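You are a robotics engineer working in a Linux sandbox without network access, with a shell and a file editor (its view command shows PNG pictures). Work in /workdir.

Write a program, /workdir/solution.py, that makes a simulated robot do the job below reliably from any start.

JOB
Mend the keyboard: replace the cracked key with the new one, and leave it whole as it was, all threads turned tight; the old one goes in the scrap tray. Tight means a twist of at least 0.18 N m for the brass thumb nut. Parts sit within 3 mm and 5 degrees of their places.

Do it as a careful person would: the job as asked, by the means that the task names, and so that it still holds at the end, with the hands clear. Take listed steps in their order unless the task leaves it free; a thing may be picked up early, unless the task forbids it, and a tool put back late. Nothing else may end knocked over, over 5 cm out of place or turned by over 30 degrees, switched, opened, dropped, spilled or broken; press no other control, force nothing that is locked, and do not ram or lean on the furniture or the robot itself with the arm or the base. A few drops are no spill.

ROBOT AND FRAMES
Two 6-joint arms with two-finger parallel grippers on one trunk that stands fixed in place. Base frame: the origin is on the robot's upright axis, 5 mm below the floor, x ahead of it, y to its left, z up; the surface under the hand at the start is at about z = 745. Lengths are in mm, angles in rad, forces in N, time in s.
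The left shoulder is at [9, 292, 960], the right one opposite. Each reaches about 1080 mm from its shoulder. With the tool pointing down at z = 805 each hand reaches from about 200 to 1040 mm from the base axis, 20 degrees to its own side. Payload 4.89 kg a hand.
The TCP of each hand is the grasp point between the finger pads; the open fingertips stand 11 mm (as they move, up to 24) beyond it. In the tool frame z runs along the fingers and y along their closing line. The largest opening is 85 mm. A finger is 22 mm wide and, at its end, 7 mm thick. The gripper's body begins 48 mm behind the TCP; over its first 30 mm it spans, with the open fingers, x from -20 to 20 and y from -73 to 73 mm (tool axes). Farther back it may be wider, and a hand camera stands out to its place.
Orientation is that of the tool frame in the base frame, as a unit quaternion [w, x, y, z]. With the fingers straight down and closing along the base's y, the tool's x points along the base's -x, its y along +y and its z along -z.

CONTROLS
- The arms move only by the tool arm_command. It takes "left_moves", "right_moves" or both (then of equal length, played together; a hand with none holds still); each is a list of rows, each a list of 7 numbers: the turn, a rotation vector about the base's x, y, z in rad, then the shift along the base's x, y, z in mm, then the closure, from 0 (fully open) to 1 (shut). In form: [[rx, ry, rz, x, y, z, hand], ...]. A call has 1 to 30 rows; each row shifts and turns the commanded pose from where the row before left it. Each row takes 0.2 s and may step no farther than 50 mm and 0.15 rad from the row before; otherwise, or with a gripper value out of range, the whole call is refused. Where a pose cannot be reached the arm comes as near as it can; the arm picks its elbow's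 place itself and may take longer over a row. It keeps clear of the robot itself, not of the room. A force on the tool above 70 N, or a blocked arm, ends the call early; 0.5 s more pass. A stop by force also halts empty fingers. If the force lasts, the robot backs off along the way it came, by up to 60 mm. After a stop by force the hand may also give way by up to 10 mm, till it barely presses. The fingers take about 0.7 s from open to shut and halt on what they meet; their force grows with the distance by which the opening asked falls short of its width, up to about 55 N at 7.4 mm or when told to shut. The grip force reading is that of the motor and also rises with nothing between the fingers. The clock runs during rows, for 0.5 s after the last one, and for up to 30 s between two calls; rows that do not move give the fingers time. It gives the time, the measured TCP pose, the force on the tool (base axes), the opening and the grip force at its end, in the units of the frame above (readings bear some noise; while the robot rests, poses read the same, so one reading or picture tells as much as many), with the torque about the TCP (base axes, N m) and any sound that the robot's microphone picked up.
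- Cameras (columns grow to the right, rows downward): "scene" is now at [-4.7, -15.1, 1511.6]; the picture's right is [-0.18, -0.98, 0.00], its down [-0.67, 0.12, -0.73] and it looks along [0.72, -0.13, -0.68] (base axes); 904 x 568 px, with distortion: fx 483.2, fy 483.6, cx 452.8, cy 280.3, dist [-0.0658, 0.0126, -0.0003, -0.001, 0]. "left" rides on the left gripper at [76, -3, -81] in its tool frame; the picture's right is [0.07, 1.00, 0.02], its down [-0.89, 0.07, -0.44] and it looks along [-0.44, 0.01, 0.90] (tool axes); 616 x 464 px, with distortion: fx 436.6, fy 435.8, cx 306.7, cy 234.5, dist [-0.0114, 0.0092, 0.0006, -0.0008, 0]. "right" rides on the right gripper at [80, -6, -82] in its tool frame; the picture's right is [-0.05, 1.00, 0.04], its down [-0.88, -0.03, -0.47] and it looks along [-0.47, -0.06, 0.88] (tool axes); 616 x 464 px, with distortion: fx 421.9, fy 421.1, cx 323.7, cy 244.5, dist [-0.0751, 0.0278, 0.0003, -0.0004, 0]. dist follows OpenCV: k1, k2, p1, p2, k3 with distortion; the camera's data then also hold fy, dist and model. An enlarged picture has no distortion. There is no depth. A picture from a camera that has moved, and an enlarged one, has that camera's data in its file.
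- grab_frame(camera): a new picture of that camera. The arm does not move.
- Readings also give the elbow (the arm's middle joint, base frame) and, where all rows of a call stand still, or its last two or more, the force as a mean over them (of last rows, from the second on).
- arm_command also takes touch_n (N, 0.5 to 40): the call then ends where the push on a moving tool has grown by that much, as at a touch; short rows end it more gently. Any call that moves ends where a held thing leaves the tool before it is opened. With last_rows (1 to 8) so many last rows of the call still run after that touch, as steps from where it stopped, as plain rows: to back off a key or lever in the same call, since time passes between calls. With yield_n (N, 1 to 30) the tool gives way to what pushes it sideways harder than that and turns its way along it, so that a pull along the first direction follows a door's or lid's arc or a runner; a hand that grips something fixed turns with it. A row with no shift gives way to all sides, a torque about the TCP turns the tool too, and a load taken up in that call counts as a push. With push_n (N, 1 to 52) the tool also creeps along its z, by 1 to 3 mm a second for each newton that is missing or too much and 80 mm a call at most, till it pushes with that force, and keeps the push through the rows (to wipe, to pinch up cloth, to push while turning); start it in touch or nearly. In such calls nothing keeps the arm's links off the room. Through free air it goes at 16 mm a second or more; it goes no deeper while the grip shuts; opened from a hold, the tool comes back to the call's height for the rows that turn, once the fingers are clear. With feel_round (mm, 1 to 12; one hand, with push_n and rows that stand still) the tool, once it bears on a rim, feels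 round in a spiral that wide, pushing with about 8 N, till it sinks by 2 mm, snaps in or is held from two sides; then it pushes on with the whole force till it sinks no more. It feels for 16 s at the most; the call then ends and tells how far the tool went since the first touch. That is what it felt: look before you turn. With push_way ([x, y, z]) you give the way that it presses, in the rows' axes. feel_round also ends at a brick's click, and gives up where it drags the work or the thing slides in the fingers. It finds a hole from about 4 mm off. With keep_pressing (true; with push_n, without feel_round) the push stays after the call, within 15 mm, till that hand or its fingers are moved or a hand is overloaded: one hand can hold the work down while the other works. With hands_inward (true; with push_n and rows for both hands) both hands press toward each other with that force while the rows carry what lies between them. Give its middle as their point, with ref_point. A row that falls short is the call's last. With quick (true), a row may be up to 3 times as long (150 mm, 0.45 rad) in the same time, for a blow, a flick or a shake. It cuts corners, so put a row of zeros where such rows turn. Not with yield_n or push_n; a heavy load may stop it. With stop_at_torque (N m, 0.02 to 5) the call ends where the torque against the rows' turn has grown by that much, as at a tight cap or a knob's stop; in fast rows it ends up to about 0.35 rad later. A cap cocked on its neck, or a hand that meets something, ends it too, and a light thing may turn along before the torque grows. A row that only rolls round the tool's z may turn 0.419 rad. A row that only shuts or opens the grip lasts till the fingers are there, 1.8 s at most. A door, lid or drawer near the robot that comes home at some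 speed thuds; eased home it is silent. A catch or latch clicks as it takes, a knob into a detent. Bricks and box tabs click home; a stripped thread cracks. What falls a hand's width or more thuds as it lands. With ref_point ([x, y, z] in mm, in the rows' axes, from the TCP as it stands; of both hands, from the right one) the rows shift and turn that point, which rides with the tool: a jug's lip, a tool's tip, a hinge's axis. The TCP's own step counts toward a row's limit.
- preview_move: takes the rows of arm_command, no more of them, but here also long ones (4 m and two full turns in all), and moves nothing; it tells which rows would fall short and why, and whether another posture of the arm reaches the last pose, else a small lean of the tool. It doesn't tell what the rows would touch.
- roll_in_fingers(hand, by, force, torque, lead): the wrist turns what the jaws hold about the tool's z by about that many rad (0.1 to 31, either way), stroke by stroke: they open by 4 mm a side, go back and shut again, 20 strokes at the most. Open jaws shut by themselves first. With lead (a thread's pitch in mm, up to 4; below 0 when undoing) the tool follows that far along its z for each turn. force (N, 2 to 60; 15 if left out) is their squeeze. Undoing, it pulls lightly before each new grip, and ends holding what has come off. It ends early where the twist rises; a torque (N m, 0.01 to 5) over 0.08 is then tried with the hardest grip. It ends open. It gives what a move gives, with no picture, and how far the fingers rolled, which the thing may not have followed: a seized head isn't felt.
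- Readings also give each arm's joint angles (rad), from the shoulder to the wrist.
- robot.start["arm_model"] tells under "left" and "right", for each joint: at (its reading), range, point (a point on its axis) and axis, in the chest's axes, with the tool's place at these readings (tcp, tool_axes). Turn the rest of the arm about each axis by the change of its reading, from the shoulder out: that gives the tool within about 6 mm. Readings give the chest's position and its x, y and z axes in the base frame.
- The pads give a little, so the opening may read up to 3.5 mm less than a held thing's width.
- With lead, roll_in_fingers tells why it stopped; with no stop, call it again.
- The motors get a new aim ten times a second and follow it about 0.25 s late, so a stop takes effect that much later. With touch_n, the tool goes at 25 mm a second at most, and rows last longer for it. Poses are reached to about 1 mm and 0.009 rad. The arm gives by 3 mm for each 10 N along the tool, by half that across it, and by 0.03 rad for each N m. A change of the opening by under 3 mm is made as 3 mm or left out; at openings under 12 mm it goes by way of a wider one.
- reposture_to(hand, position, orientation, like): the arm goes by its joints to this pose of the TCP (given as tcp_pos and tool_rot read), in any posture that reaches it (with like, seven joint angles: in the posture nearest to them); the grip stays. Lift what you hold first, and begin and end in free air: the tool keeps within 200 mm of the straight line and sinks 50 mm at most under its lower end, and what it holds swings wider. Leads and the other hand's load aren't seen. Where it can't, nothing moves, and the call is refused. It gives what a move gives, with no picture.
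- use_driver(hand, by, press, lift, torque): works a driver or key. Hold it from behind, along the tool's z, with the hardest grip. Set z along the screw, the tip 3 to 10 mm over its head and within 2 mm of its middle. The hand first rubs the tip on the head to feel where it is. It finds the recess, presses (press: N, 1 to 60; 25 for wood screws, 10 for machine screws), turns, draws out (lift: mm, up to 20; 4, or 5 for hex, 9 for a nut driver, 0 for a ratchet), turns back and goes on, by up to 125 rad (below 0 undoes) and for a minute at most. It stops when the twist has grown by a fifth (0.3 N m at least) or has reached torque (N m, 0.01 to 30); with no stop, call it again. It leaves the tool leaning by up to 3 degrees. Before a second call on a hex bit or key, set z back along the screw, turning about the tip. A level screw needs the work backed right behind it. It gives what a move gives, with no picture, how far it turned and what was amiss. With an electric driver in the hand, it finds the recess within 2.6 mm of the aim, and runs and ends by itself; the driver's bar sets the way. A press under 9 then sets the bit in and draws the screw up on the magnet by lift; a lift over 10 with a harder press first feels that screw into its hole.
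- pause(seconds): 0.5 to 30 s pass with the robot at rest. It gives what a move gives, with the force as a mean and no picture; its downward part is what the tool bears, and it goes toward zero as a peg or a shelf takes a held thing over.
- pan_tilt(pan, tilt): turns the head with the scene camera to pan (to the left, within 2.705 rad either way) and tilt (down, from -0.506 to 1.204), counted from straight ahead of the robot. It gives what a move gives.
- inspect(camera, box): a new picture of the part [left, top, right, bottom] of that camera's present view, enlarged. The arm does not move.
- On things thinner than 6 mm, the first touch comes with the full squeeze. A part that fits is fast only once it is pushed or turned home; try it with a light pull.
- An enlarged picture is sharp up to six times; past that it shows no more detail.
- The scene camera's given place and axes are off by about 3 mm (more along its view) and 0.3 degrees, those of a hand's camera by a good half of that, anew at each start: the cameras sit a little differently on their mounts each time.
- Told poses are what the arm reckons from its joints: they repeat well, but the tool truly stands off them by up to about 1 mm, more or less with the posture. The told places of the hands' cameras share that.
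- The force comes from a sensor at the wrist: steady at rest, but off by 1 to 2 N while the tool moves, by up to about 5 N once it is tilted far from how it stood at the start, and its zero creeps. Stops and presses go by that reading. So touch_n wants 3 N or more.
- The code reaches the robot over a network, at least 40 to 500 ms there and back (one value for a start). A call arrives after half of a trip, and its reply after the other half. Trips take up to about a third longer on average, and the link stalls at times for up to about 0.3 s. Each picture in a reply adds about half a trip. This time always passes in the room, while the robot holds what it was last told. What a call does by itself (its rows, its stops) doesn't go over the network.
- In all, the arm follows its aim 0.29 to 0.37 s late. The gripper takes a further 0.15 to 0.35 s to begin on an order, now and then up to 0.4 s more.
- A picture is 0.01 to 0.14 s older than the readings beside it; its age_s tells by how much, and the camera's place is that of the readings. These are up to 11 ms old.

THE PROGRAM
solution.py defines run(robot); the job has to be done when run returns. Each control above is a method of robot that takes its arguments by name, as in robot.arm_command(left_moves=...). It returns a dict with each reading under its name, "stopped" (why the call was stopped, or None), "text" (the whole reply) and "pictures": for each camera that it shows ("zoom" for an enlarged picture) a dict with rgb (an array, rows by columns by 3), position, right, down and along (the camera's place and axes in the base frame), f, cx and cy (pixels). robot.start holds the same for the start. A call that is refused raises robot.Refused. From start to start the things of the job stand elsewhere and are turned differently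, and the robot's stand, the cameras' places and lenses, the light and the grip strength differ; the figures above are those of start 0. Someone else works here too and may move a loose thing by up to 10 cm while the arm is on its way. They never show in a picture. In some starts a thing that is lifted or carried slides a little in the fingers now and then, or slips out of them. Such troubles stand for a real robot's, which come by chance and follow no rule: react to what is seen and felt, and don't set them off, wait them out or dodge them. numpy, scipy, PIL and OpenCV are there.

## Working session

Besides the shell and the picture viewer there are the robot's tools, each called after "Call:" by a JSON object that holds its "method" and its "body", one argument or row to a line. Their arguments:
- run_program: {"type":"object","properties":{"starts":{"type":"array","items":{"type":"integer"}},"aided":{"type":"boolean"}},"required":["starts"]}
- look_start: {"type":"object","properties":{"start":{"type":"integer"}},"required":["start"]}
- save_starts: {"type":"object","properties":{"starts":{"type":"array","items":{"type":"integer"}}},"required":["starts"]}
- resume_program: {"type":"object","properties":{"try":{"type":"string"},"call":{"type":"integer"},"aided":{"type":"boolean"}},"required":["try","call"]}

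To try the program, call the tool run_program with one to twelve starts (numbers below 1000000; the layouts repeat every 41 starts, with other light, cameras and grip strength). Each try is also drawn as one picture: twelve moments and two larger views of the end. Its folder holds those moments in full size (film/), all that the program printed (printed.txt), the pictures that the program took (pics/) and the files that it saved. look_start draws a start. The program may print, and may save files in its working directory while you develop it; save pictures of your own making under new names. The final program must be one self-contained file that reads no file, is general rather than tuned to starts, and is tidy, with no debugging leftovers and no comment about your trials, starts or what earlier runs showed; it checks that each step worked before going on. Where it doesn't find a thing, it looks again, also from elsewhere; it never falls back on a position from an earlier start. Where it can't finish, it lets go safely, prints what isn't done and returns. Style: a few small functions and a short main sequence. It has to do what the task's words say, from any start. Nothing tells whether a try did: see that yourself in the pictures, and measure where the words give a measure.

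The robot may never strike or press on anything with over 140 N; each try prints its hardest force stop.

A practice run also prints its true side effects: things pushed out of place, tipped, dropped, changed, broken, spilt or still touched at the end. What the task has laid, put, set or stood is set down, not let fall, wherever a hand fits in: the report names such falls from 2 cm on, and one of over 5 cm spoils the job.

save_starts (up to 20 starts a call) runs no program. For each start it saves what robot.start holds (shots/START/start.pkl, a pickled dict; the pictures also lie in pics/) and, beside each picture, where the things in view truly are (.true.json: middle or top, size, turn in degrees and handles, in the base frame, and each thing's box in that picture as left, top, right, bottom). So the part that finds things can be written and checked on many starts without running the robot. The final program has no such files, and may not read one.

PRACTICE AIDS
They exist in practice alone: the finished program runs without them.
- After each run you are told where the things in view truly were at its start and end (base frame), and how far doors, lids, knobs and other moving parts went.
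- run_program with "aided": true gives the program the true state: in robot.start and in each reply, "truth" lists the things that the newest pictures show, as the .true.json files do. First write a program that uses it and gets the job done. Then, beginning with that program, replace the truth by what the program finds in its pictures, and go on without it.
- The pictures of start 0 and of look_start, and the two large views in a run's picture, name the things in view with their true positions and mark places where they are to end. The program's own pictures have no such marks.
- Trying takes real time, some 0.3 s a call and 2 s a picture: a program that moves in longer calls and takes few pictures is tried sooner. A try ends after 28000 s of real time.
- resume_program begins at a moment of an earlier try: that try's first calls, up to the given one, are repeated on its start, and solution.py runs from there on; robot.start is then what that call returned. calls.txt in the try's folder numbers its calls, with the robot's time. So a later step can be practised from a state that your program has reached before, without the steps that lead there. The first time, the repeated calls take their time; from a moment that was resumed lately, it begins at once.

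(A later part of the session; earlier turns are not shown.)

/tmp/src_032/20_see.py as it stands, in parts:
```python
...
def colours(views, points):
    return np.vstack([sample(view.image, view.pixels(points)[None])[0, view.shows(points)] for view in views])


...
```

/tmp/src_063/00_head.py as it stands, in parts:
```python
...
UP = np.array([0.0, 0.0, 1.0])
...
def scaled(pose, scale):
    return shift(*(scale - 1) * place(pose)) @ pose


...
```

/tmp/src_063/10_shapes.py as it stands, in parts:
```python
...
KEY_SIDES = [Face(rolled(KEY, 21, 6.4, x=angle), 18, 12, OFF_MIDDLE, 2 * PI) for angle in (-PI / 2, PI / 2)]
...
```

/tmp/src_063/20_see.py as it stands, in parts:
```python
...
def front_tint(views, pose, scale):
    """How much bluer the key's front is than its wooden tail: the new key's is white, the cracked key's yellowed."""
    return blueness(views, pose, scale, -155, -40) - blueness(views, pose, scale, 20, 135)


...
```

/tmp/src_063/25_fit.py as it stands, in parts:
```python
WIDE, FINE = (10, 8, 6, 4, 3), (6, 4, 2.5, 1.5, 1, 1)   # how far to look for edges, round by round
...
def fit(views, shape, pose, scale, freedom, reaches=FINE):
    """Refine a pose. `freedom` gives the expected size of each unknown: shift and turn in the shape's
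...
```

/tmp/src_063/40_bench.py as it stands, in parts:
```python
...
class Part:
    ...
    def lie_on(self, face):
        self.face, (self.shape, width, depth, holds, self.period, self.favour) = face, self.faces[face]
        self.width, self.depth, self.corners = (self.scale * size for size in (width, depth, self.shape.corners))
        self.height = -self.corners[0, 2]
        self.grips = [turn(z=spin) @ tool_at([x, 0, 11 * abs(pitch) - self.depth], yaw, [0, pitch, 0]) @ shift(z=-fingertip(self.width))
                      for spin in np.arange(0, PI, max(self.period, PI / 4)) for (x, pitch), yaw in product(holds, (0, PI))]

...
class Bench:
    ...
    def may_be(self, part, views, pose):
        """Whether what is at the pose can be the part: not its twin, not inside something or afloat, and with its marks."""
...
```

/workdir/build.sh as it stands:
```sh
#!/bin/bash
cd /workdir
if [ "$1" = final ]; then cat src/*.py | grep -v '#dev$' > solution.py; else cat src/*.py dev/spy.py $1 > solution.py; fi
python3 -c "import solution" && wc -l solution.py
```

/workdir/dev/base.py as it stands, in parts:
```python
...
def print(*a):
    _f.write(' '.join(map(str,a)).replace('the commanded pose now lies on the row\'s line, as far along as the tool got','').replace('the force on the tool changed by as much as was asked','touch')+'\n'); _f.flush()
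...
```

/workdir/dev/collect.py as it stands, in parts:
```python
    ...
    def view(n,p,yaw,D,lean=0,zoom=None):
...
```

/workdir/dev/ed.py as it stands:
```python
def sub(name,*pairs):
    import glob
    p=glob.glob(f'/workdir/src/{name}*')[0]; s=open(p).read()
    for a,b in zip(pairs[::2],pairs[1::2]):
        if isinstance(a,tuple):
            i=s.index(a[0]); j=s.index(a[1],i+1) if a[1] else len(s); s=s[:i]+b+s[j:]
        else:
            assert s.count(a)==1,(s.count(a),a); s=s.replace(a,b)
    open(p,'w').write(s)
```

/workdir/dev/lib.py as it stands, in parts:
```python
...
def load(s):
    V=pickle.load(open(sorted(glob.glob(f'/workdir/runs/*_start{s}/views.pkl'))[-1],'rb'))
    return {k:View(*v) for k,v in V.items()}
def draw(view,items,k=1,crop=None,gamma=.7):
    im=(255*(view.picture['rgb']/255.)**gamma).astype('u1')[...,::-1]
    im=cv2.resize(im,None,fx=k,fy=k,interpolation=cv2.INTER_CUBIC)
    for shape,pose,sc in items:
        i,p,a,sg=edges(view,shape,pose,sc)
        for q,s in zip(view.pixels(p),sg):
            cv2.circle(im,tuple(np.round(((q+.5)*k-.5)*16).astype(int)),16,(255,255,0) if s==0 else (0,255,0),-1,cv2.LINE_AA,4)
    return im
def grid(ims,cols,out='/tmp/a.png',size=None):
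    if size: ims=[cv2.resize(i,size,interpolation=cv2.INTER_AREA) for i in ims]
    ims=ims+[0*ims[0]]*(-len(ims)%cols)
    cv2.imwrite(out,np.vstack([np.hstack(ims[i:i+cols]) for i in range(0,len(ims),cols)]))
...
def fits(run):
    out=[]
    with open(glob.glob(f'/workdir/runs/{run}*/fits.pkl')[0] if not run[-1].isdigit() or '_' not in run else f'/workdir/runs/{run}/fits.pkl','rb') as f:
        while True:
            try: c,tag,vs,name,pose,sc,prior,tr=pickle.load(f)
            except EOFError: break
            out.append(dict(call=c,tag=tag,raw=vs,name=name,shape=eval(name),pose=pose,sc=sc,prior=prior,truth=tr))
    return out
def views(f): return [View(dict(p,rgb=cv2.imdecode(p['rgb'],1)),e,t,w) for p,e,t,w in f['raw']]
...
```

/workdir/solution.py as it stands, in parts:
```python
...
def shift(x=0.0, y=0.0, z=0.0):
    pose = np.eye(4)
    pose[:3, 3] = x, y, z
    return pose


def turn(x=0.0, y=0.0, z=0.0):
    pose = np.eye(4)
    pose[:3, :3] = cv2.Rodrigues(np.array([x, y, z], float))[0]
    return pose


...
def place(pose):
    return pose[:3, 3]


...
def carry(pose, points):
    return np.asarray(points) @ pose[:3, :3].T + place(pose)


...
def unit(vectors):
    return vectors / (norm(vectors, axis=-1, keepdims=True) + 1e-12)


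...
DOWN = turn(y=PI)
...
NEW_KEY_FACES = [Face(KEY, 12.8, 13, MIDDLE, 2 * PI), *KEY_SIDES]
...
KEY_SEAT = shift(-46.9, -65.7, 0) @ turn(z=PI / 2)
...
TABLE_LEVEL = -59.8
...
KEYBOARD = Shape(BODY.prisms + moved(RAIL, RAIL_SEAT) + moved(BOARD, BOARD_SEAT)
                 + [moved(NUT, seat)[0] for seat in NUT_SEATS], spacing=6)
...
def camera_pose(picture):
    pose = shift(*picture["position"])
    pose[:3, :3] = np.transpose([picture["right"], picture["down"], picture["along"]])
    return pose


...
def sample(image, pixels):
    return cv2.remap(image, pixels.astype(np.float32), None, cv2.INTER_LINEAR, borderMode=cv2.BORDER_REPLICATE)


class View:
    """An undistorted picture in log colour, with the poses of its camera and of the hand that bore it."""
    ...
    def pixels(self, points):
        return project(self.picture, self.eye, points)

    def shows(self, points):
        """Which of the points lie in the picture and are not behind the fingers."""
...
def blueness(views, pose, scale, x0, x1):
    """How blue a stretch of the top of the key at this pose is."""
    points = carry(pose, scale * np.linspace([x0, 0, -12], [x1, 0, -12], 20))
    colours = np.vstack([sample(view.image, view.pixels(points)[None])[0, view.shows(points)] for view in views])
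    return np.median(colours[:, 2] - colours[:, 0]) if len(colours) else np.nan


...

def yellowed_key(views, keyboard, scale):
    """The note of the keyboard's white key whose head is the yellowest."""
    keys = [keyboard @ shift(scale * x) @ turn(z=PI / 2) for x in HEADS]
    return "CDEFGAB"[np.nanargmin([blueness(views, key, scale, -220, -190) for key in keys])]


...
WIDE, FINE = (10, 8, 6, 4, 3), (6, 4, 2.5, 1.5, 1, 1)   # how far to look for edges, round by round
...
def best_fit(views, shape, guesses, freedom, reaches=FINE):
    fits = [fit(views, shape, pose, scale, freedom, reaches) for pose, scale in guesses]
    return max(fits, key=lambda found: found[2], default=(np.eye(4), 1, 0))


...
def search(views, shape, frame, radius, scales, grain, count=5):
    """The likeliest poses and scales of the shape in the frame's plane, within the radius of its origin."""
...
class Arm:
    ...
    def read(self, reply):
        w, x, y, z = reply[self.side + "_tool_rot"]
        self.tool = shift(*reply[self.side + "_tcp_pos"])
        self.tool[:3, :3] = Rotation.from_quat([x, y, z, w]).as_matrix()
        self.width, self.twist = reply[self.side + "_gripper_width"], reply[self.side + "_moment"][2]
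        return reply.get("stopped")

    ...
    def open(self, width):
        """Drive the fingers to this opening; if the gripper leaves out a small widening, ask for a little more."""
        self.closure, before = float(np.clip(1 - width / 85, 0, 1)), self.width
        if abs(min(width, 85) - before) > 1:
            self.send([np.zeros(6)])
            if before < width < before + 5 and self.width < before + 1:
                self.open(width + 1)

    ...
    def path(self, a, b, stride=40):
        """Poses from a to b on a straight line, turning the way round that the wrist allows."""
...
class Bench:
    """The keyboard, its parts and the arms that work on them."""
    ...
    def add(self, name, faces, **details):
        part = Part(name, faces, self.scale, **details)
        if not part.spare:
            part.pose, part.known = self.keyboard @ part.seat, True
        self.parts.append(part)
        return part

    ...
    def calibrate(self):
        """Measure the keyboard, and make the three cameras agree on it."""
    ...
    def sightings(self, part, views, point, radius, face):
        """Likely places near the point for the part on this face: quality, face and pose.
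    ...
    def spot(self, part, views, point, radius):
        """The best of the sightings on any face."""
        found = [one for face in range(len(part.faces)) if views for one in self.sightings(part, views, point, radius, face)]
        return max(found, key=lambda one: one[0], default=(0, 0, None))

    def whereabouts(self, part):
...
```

View /tmp/ends.png

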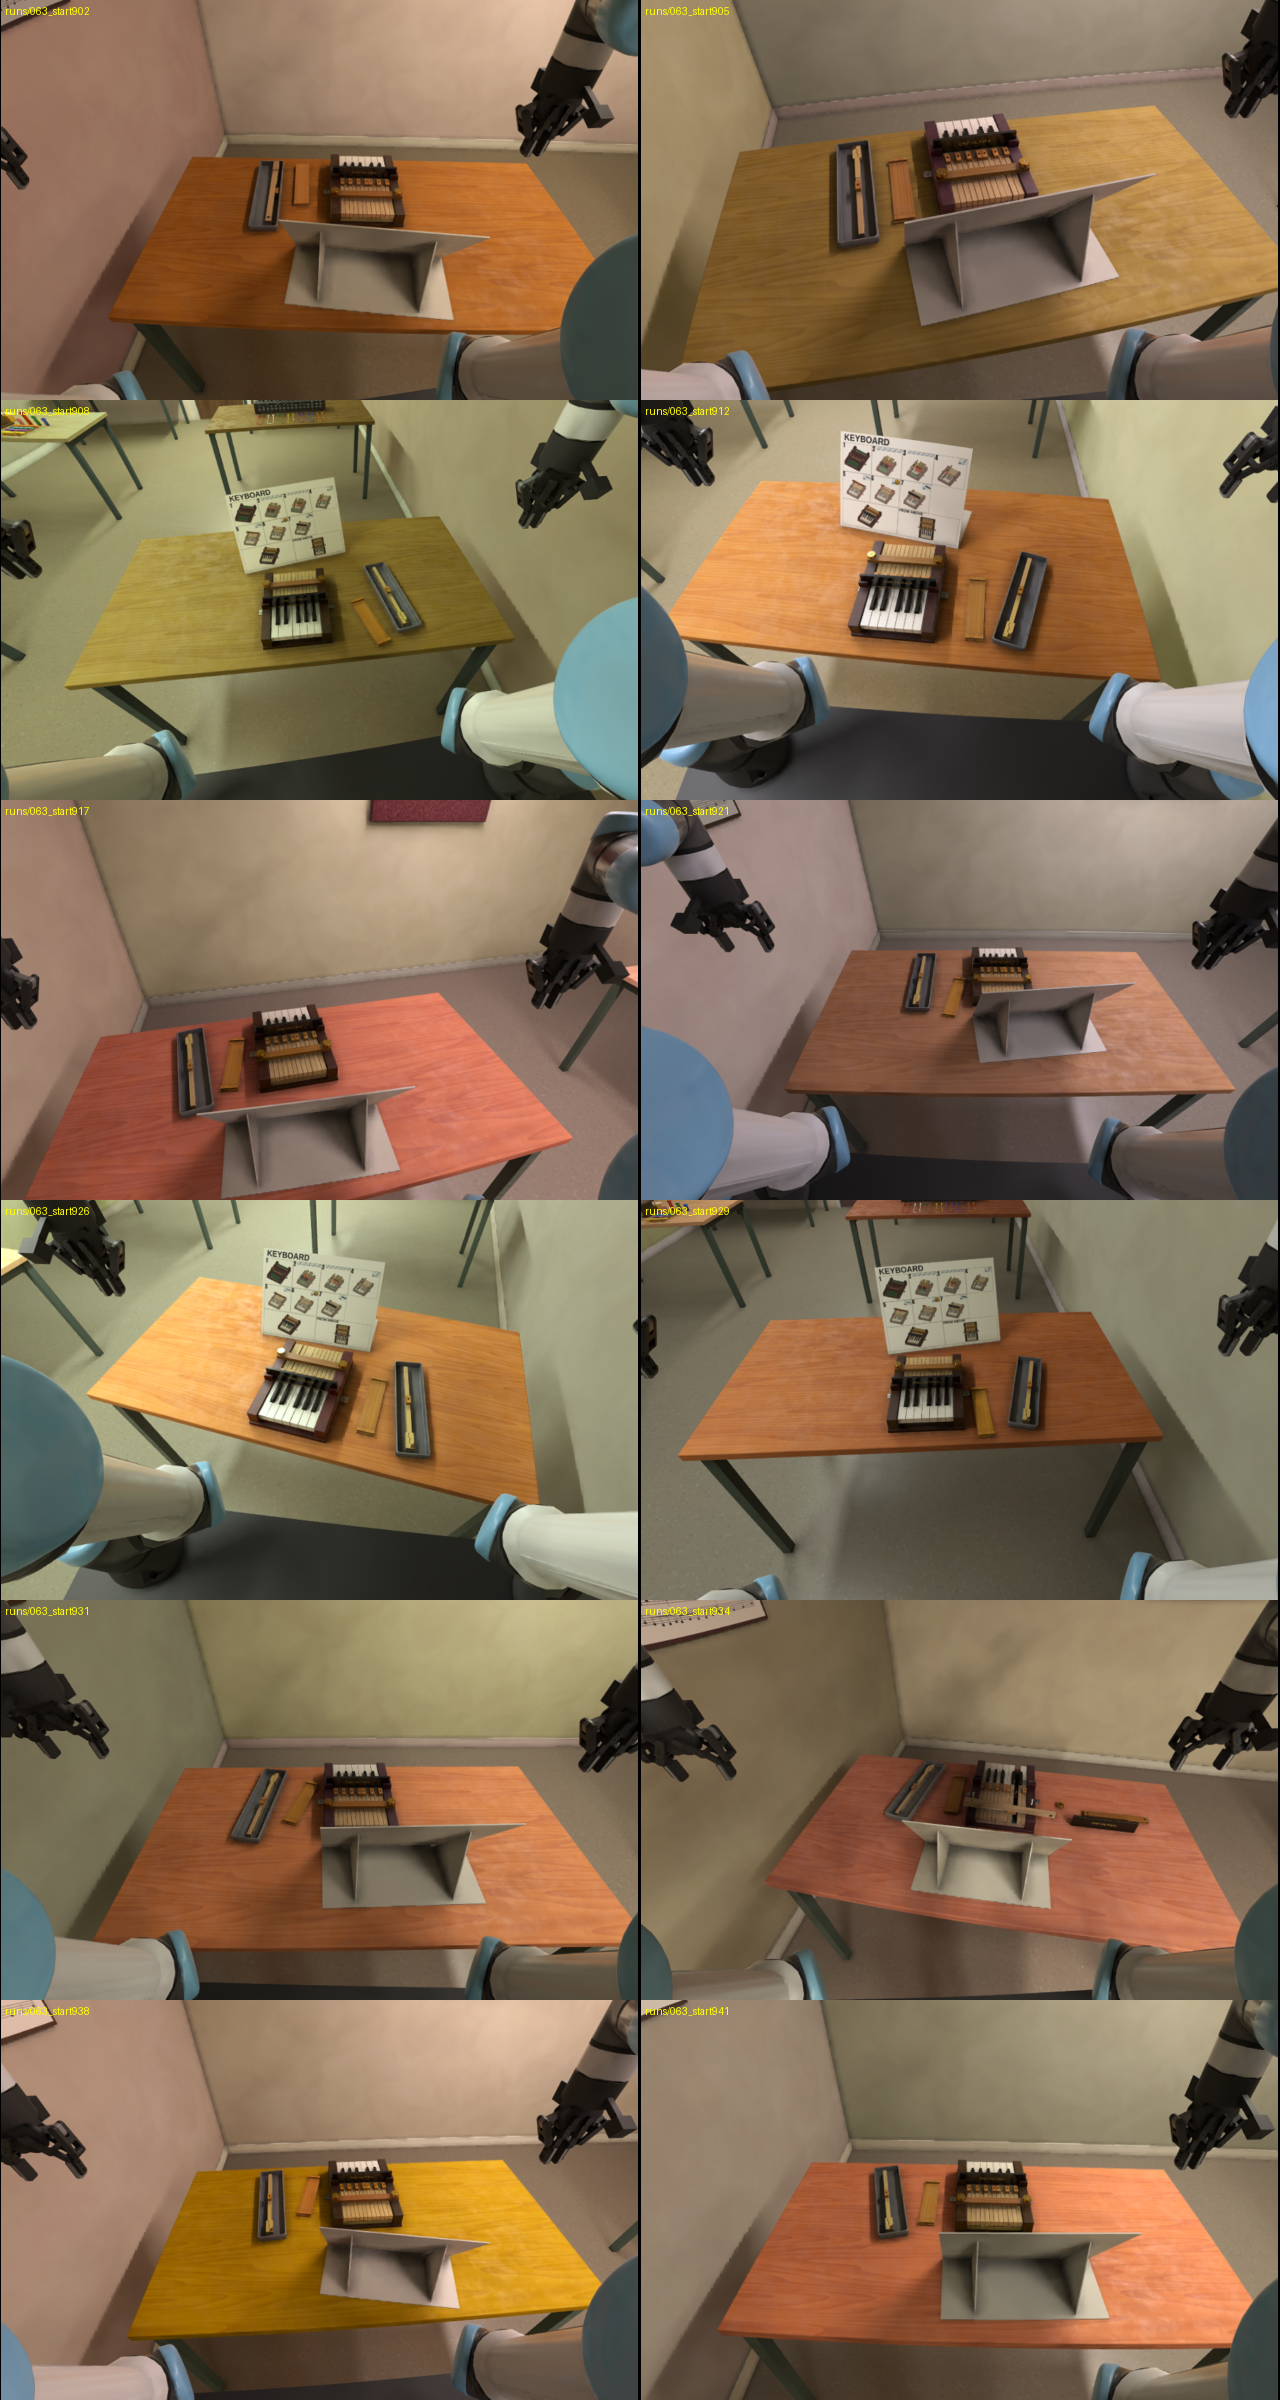

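View /tmp/b.png

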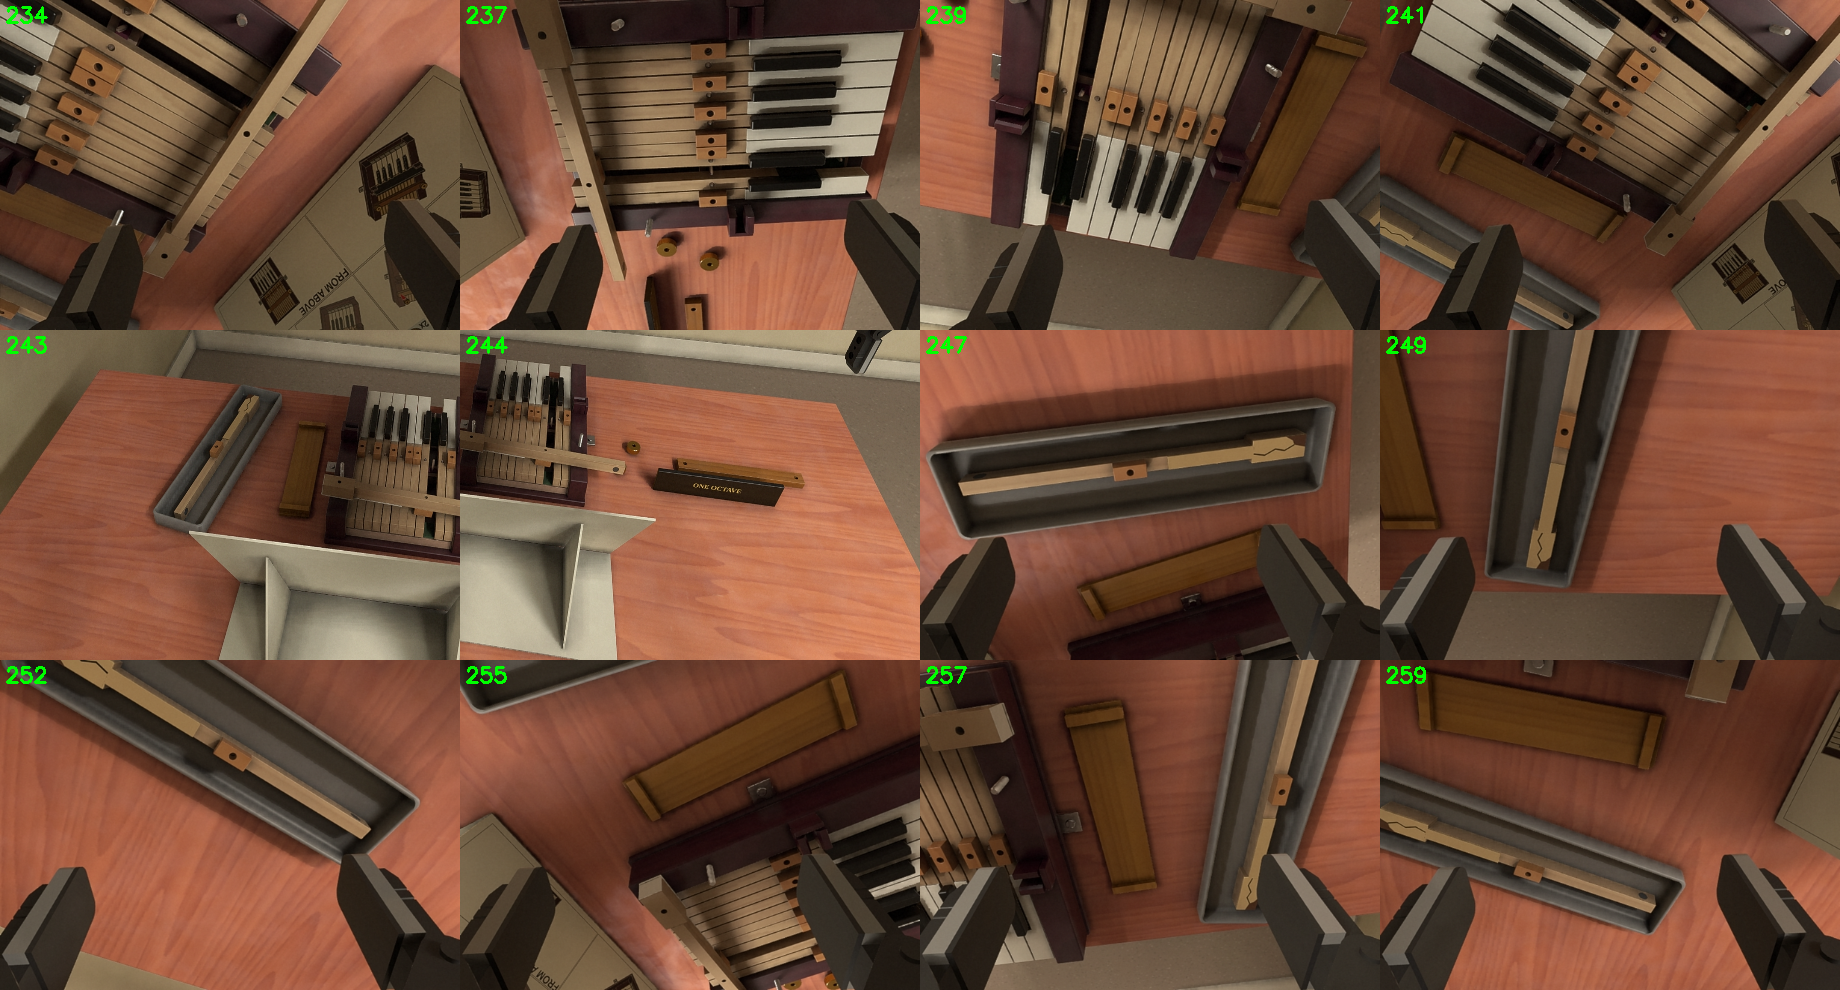

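```bash
cd /workdir && ls runs/063_start934/pics | grep png | cut -c1-3 | tr '\n' ' '; echo; ls runs/063_start902/pics | grep png | cut -c1-3 | tr '\n' ' '; echo; ls runs/063_start902/film; awk '$1>=108' runs/063_start934/calls.txt | awk '{printf "%s:%.0f%s ", $1, $2-p, ($4=="arm_command"?"":"*"); p=$2}'; python3 - <<'E'
import cv2,glob,numpy as np
fs=[f for f in sorted(glob.glob('/workdir/runs/063_start934/pics/*.png'))][-31:-15]
ims=[cv2.putText(cv2.resize(cv2.imread(f),(400,290)),f.split('/')[-1][:3],(5,22),0,.7,(0,255,0),2) for f in fs]
cv2.imwrite('/tmp/b.png',np.vstack([np.hstack(ims[i:i+4]) for i in (0,4,8,12)]))
E
```

```text
000 000 000 001 002 008 009 012 015 018 021 023 026 031 034 037 040 042 045 048 052 053 065 066 070 071 088 089 091 092 107 108 111 112 121 122 125 126 128 130 132 136 137 147 148 152 153 159 160 165 166 169 171 174 176 177 179 181 183 187 188 196 198 200 205 206 226 227 230 232 234 237 239 241 243 244 247 249 252 255 257 259 
000 000 000 001 002 008 009 012 015 018 021 023 026 031 034 037 040 044 045 057 058 062 063 084 085 087 088 106 107 109 110 119 120 122 123 126 128 130 134 135 146 148 150 153 154 157 159 161 164 165 174 175 180 181 184 185 191 192 201 202 204 205 212 213 244 245 247 248 254 255 293 294 297 298 304 305 314 315 
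00_0s.png
01_29s.png
02_55s.png
03_92s.png
04_131s.png
05_231s.png
06_382s.png
07_618s.png
08_767s.png
09_999s.png
10_1243s.png
11_1457s.png
108:610 109:0* 110:0* 111:2 112:4 113:2 114:4 115:4 116:4 117:2 118:2 119:0* 120:0* 121:5 122:5 123:2 124:0* 125:0* 126:4 127:2 128:3 129:6 130:0* 131:0* 132:1 133:6 134:2 135:3 136:0* 137:0* 138:4 139:2 140:0* 141:4 142:0* 143:4 144:0* 145:5 146:0* 147:0* 148:9 149:0* 150:4 151:0* 152:4 153:0* 154:9 155:6 156:0* 157:0* 158:2 159:5 160:2 161:5 162:4 163:6 164:2 165:0* 166:4 167:0* 168:4 169:0* 170:30 171:5 172:2 173:0* 174:0* 175:2 176:6 177:2 178:5 179:7 180:1 181:3 182:3 183:5 184:2 185:2 186:3 187:3 188:7 189:1 190:4 191:2 192:2 193:0* 194:0* 195:6 196:2 197:0* 198:4 199:0* 200:4 201:0* 202:34 203:0* 204:4 205:0* 206:4 207:0* 208:22 209:0* 210:0* 211:8 212:2 213:0* 214:4 215:0* 216:4 217:0* 218:11 219:1 220:0* 221:4 222:0* 223:4 224:0* 225:34 
```

View /tmp/b.png

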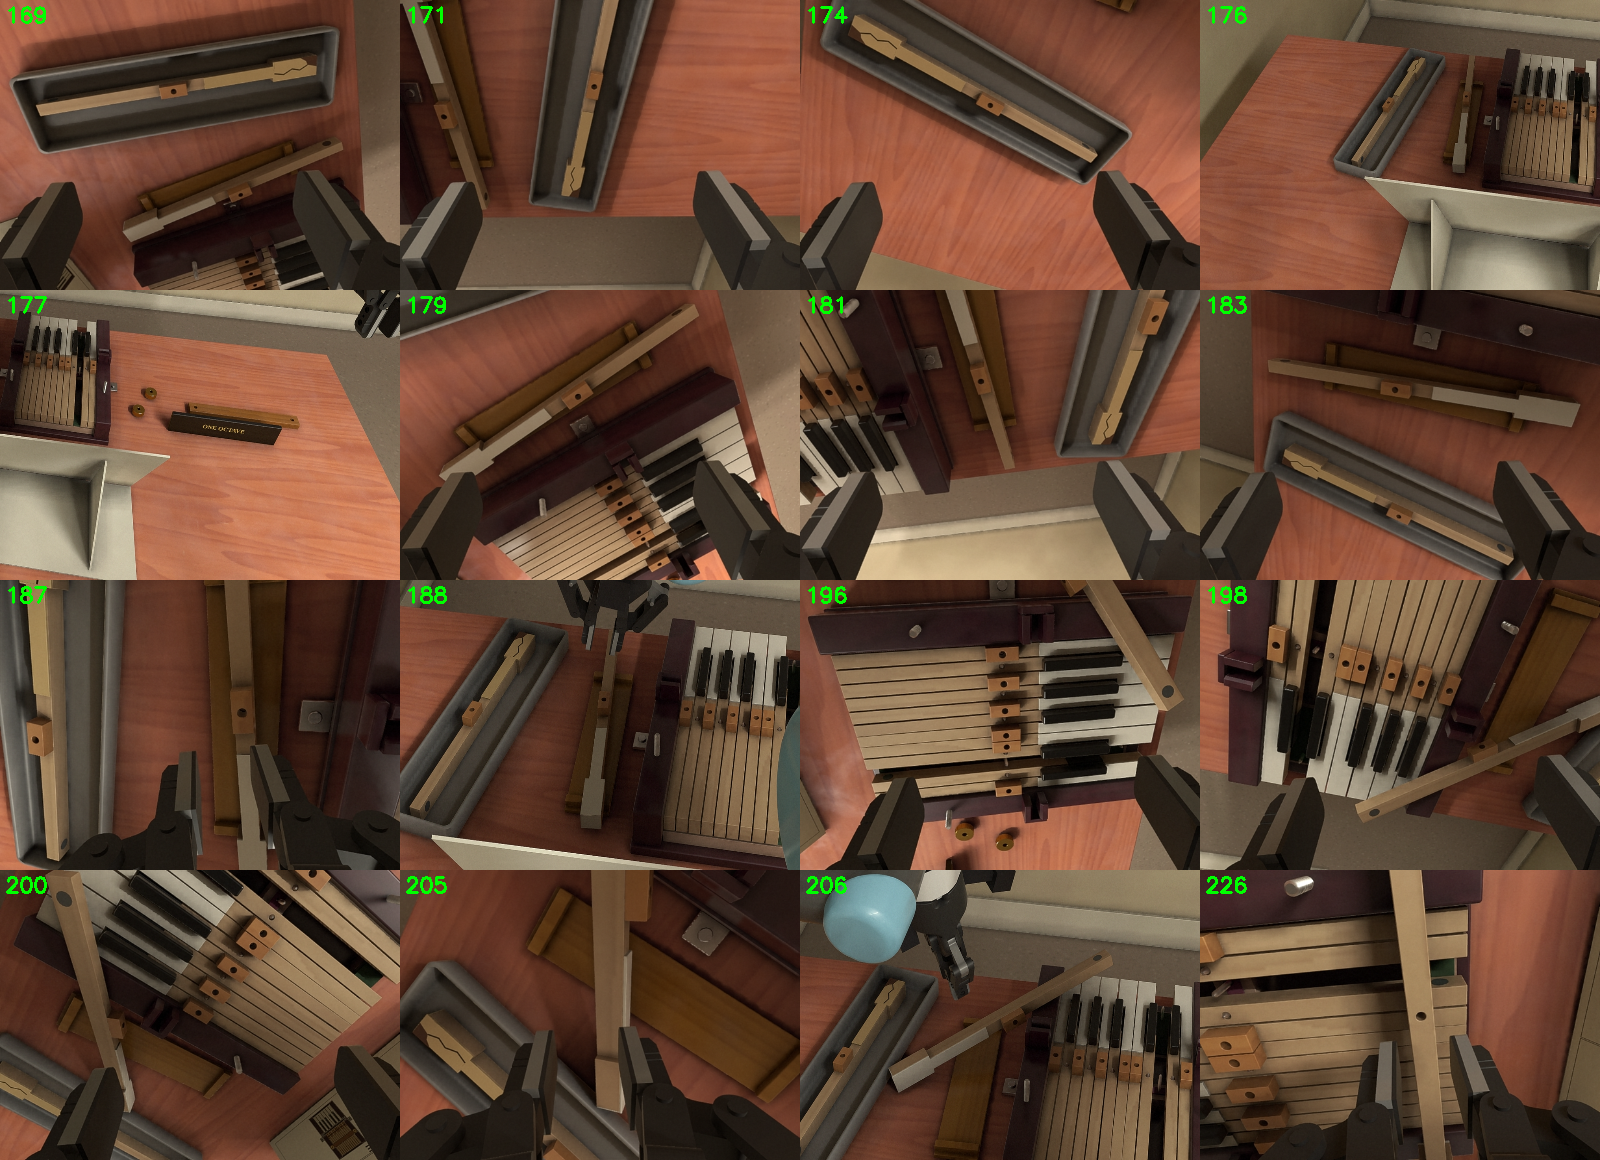

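```bash
cd /workdir && md5sum solution.py && cat > dev/replay934.py <<'E'
exec(open('/workdir/dev/lib.py').read())
import os
D='/workdir/runs/063_start934/pics/'
def pic(n): return dict(json.load(open(D+f'{n:03d}_zoom.json')),rgb=cv2.imread(D+f'{n:03d}_zoom.png')[...,::-1].copy())
def mount(side):
    eye=camera_pose(json.load(open(D+f'000_{side}.json')))
    return inv(eye)@shift(*place(eye)+[78,4,-81.5])@DOWN
log=lambda *a:print(*a)
keep=lambda *a:None
class Cam:
    def __init__(s,side,ns): s.side,s.ns,s.error,s.w=side,list(ns),np.eye(4),85
    def look(s,points=None,arm=None):
        p=pic(s.ns.pop(0))
        if s.side: s.tool=camera_pose(p)@mount(s.side); return View(p,camera_pose(p)@s.error,s.tool,s.w)
        return View(p,camera_pose(p)@s.error,arm and arm.camera.tool,31)
class A: pass
b=Bench.__new__(Bench); b.arms=[]; b.parts=[]
for side,ns,y in (('left',(31,34,37,40,42,45),292),('right',(12,15,18,21,23,26),-292)):
    a=A(); a.side=side; a.camera=Cam(side,ns); a.base=np.array([9,y,960]); b.arms.append(a)
b.scene=Cam(None,(9,48)); b.overview=b.scene.look()
L,R=b.arms
if not os.path.exists('/tmp/cal934.pkl'):
    guesses = search([b.overview], KEYBOARD, shift(680, 0, 745 - TABLE_LEVEL), 400, np.arange(0.92, 1.13, 0.04), 4)
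    b.keyboard,b.scale,q=best_fit([b.overview], KEYBOARD, guesses, [5, 5, 0, 0, 0, 0.05, 0.05], WIDE)
    b.survey=lambda arm,point,st:[arm.camera.look() for _ in st]
    b.rest=lambda:None
    b.calibrate()
    pickle.dump((b.keyboard,b.scale,L.camera.error,R.camera.error,b.scene.error),open('/tmp/cal934.pkl','wb'))
b.keyboard,b.scale,L.camera.error,R.camera.error,b.scene.error=pickle.load(open('/tmp/cal934.pkl','rb'))
def hand(*ns):
    cam=(L if pic(ns[0])['f']==pic(31)['f'] else R).camera; cam.ns=list(ns)
    return [cam.look() for _ in ns]
key=b.add("new key", NEW_KEY_FACES, seat=KEY_SEAT, entry=26, spare=True)
def aim(vs):
    M=[np.eye(3)-np.outer(d,d) for d in (v.tool[:3,:3]@unit(np.array([-.35,0,.94])) for v in vs)]
    return np.linalg.solve(sum(M),sum(m@place(v.eye) for m,v in zip(M,vs)))
E
cat > /tmp/v.py <<'E'
exec(open('/workdir/dev/replay934.py').read())
vs=hand(196,198,200); point=aim(vs); print(point,carry(inv(b.keyboard),point))
key.pose=shift(*point)@turn(z=-1)
ims=[]
for face in range(3):
    S=sorted(b.sightings(key,vs,point,125,face),key=lambda s:-s[0])
    for q,f,p in S[:3]: print(face,round(q,3),place(p),p[:3,0],p[:3,2])
    if S: ims+=[draw(v,[(key.shape,S[0][2],b.scale)],1) for v in vs]
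grid(ims,3,size=(560,420))
E
python3 /tmp/v.py | cut -c1-160
```

```text
56b55c063fec759aa5500c4e216c6dc1  solution.py
calibrate right 6 [ 776.82 -162.77  797.96] 1.3679350636290262 1.0693592801403347 0.6176150133313324 [-0.29  0.37  0.51  0.45  2.09 -2.48]
calibrate left 6 [ 777.19 -162.78  797.97] 1.3675327468437217 1.0693592801403347 0.5885395819548768 [1.95 0.66 1.2  1.3  0.86 0.52]
scene error [-0.03  0.33  0.79 -1.02 -0.46 -0.49]
[ 864.44 -135.65  774.51] [ 44.21 -80.36 -23.45]
0 0.178 [ 850.17 -147.91  813.55] [-0.97  0.24  0.09] [ 0.07 -0.08  0.99]
0 0.172 [ 844.22 -172.77  815.69] [-0.94  0.35  0.03] [0.04 0.04 1.  ]
0 0.17 [ 833.58 -178.04  830.17] [-0.96  0.26  0.08] [ 0.05 -0.11  0.99]
1 0.291 [ 888.04 -236.63  799.74] [-0.98  0.21  0.02] [0.04 0.13 0.99]
1 0.233 [ 889.64 -236.84  800.24] [ 0.98 -0.19 -0.05] [0.08 0.14 0.99]
1 0.185 [936.87  76.05 749.12] [ 0.03  0.91 -0.42] [-0.23  0.42  0.88]
2 0.181 [937.33  40.2  759.61] [-0.05 -0.89  0.46] [0.13 0.45 0.88]
2 0.178 [931.76  60.41 746.53] [ 0.06  0.88 -0.48] [0.11 0.47 0.88]
2 0.175 [934.91  70.89 738.86] [-0.   -0.91  0.41] [0.17 0.41 0.9 ]
```

View /tmp/a.png

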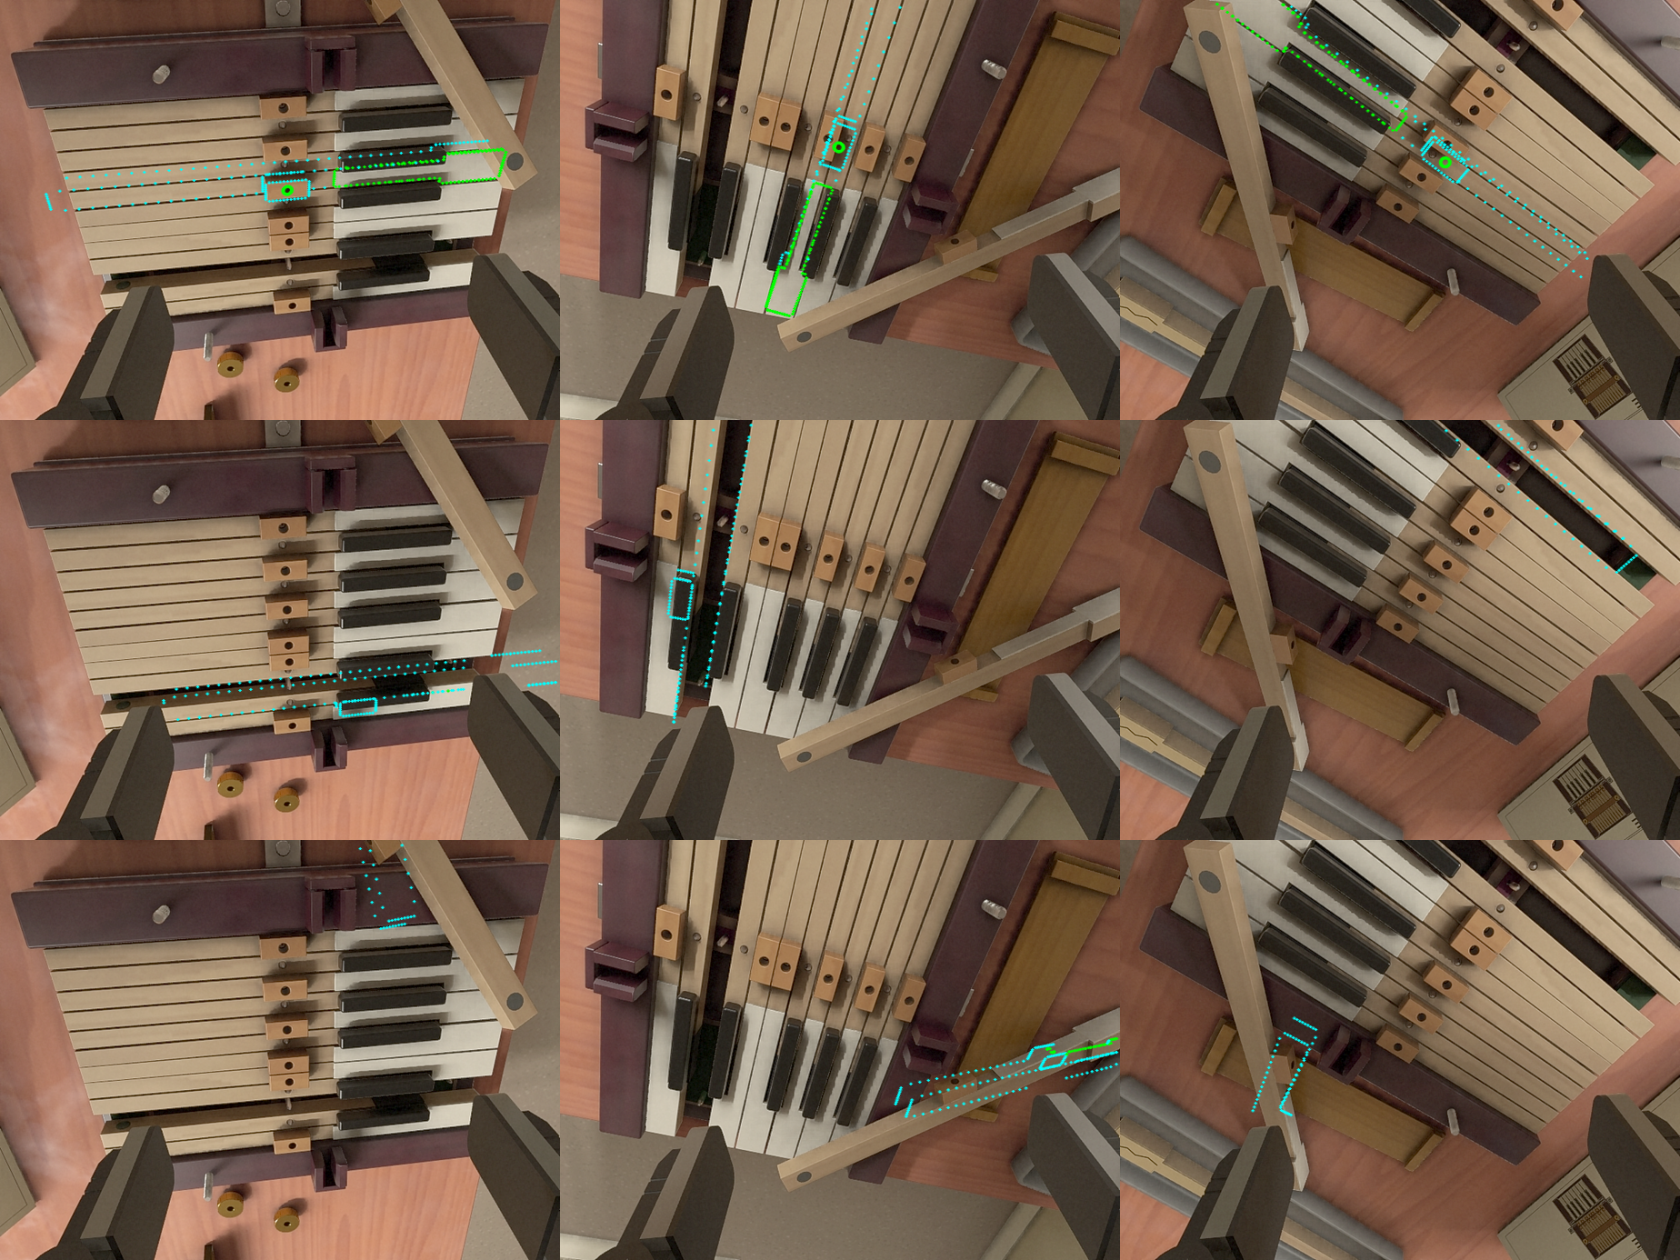

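```bash
cd /workdir && cat > /tmp/v.py <<'E'
exec(open('/workdir/dev/replay934.py').read())
vs=hand(196,198,200); h=hand(205)[0]; print('tool at 205',place(h.tool),h.tool[:3,0],h.tool[:3,2])
def tri(pts):
    M=[];c=[]
    for v,(x,y) in pts:
        H,W=v.image.shape[:2]; x*=W/560; y*=H/420; p=v.picture
        d=unit(v.eye[:3,:3]@np.array([(x-p['cx'])/p['f'],(y-p['cy'])/p['f'],1])); M.append(np.eye(3)-np.outer(d,d)); c.append(M[-1]@place(v.eye))
    return np.linalg.solve(sum(M),sum(c))
lead=tri([(vs[0],(514,161)),(vs[1],(244,337)),(vs[2],(88,41))]); blk=tri([(vs[1],(396,241)),(vs[2],(170,235))])
print(lead,blk,carry(inv(b.keyboard),[lead,blk])/b.scale)
rng=np.random.default_rng(0); ims=[]
for face in (1,2):
  for way in (1,-1):
    key.lie_on(face); out=[]
    for i in range(14):
        x=way*unit(lead-blk+rng.normal(0,10,3)); y=unit(np.cross(UP,x)); P=shift(*blk+rng.normal(0,7,3)); P[:3,:3]=np.c_[x,y,np.cross(x,y)]
        P=P@shift(0,-20*way,6)if i%2 else P@shift(0,20*way,6)
        out.append(fit(vs,key.shape,P,b.scale,[5,5,7,.1,.1,.05,.005],WIDE+WIDE+FINE[2:]))
    p,_,q=max(out,key=lambda o:o[2]); print(face,way,round(q,3),place(p),p[:3,0],p[:3,2],b.may_be(key,vs,p), 'kb',(inv(b.keyboard)@p)[:3,[0,3]].T.ravel())
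    pickle.dump(p,open(f'/tmp/p{face}{way}.pkl','wb'))
E
python3 /tmp/v.py | cut -c1-220
```

```text
tool at 205 [909.83  26.99 873.83] [ 0.36 -0.9   0.25] [ 0.29 -0.15 -0.95]
[ 997.08 -163.61  830.28] [924.82 -50.03 800.23] [[  40.73 -201.91   30.22]
 [ 131.15 -114.33    2.12]]
1 1 0.542 [948.85 -44.6  797.42] [ 0.36 -0.9   0.25] [0.07 0.29 0.95] True kb [  -0.81   -0.54    0.25  150.41 -144.7    -0.54]
1 -1 0.407 [948.07 -42.31 796.63] [-0.35  0.9  -0.25] [0.03 0.28 0.96] True kb [   0.81    0.53   -0.25  152.49 -143.48   -1.34]
2 1 0.551 [948.19 -42.38 796.33] [ 0.37 -0.9   0.25] [0.1  0.3  0.95] True kb [  -0.8    -0.54    0.25  152.45 -143.61   -1.64]
2 -1 0.114 [936.13 -38.26 808.21] [-0.54  0.84 -0.04] [0.32 0.25 0.91] True kb [   0.71    0.7    -0.04  154.05 -130.96   10.25]
```

```bash
cd /workdir && cat > /tmp/v.py <<'E'
exec(open('/workdir/dev/replay934.py').read())
def tints(vs,pose,sc,lim):
    out=[]
    for side in KEY_SIDES:
        top=pose@scaled(side.shape.roll,sc)
        f=[v for v in vs if unit(place(inv(top)@v.eye)[1:])[1]>lim]
        out.append(front_tint(f,top,sc) if f else np.nan)
    return np.array(out)
vs=hand(196,198,200)
for n in '11','21': print('934',n,*[tints(vs,pickle.load(open(f'/tmp/p{n}.pkl','rb')),b.scale,l) for l in (.05,.15)])
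for run in sorted(glob.glob('/workdir/runs/*/log.txt')):
    ls=[l for l in open(run) if 'spotted new key' in l and (' face 1' in l or ' face 2' in l) and l.split()[5]!='1']
    if not ls: continue
    try: F=fits(run.split('/')[-2])
    except Exception as e: print(run,e); continue
    for l in ls:
        f=[f for f in F if f['call']==int(l.split()[0]) and f['tag']=='spot' and 'KEY_FACES' in f['name']]
        if not f: continue
        f=f[-1]; vs=views(f); qs=l.split(']')[1].split()[1:4]
        if max(map(float,qs))>.3: print(run.split('/')[-2],f['call'],'face',l.split()[7],*qs,*[tints(vs,f['pose'],f['sc'],k) for k in (.05,.15)],' '.join(l.split('ERR')[-1].split())[:28])
E
python3 /tmp/v.py | cut -c1-150 | head -30
```

```text
934 11 [nan 0.2] [nan 0.2]
934 21 [nan 0.2] [nan 0.2]
027_start12 41 face 1 0.36 0.62 0.51 [0.25 0.09] [0.25 0.09] [-0.9 -0.4 -0.8] tilt 85
029_start49 177 face 1 0.25 0.63 0.41 [0.25 0.02] [0.25 0.03] [ 0. -0.1 -1.8] tilt 90
036_start417 169 face 2 0.22 0.30 0.50 [0.03 0.46] [0.03  nan] [-0.7 0.1 -1.2] tilt 91
050_start39 154 face 1 0.11 0.51 0.40 [0.33 0.09] [0.33 0.08] [-0.3 1.7 0.4] tilt 90
053_start39 155 face 1 0.14 0.47 0.40 [0.27 0.08] [0.27 0.01] [-0.1 1.4 0.5] tilt 90
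053_start80 155 face 1 0.08 0.41 0.36 [0.36 0.13] [0.36 0.12] [-0.7 0.9 0.8] tilt 90
056_start729 182 face 2 0.25 0.34 0.57 [0.05 0.36] [0.05 0.35] [-1. -0.8 -0.7] tilt 91
062_start900 156 face 1 0.09 0.42 0.40 [0.28 0.13] [0.28 0.11] [-0.6 1.1 0.4] tilt 90
```

```bash
cd /workdir && python3 - <<'E'
exec(open('/workdir/dev/ed.py').read())
sub('20',
'''    """How blue a stretch of the top of the key at this pose is."""
''','''    """How blue a stretch of the top of the key at this pose is, in the views that face it."""
''',
'''    colours = np.vstack([sample(view.image, view.pixels(points)[None])[0, view.shows(points)] for view in views])
    return np.median(colours[:, 2] - colours[:, 0]) if len(colours) else np.nan
''','''    tints = [blue - red for view in views if place(inv(pose) @ view.eye)[2] > 20
             for red, _, blue in sample(view.image, view.pixels(points)[None])[0, view.shows(points)]]
    return np.median(tints) if tints else np.nan
''',
'''def yellowed_key(''','''def white_side(views, pose, scale):
    """The face (1 or 2) that a fallen new key lies on, told by where its white top is; None if the views don't tell."""
    tints = [front_tint(views, pose @ scaled(side.shape.roll, scale), scale) for side in KEY_SIDES]
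    tints = np.nan_to_num(tints, nan=0.15)
    return 1 + tints.argmax() if np.ptp(tints) > 0.02 else None


def yellowed_key(''')
sub('40',
'''        return max(found, key=lambda one: one[0], default=(0, 0, None))
''','''        quality, face, pose = max(found, key=lambda one: one[0], default=(0, 0, None))
        if part.faces is NEW_KEY_FACES and face:
            face = white_side(views, pose, self.scale) or face
            log('white side', white_side(views, pose, self.scale))  #dev
        return quality, face, pose
''')
E
cat > /tmp/v2.py <<'E'
s=open('/tmp/v.py').read()
s=s.replace("def tints(vs,pose,sc,lim):\n","def tints(vs,pose,sc,lim):\n    return white_side(vs,pose,sc) if lim>.1 else np.array([front_tint(vs, pose @ scaled(side.shape.roll, sc), sc) for side in KEY_SIDES])\n")
exec(s)
E
rm /tmp/cal934.pkl; python3 /tmp/v2.py | cut -c1-75; ./build.sh final; md5sum solution.py; cp solution.py /tmp/solution_064.py; rm -rf /tmp/src_064; cp -r src /tmp/src_064
```

```text
calibrate right 6 [ 776.82 -162.77  797.96] 1.3679350636290262 1.0693592801
calibrate left 6 [ 777.19 -162.78  797.97] 1.3675327468437217 1.06935928014
scene error [-0.03  0.33  0.79 -1.02 -0.46 -0.49]
934 11 [nan 0.2] 2
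934 21 [nan 0.2] 2
027_start12 41 face 1 0.36 0.62 0.51 [0.25 0.09] 1 [-0.9 -0.4 -0.8] tilt 85
029_start49 177 face 1 0.25 0.63 0.41 [0.25 0.02] 1 [ 0. -0.1 -1.8] tilt 90
036_start417 169 face 2 0.22 0.30 0.50 [0.03 0.46] 2 [-0.7 0.1 -1.2] tilt 9
050_start39 154 face 1 0.11 0.51 0.40 [0.33 0.09] 1 [-0.3 1.7 0.4] tilt 90
053_start39 155 face 1 0.14 0.47 0.40 [0.27 0.08] 1 [-0.1 1.4 0.5] tilt 90
053_start80 155 face 1 0.08 0.41 0.36 [0.36 0.13] 1 [-0.7 0.9 0.8] tilt 90
056_start729 182 face 2 0.25 0.34 0.57 [0.05 0.36] 2 [-1. -0.8 -0.7] tilt 9
062_start900 156 face 1 0.09 0.42 0.40 [0.28 0.13] 1 [-0.6 1.1 0.4] tilt 90
1187 solution.py
788432cf62d5153122416322a8892290  solution.py
```

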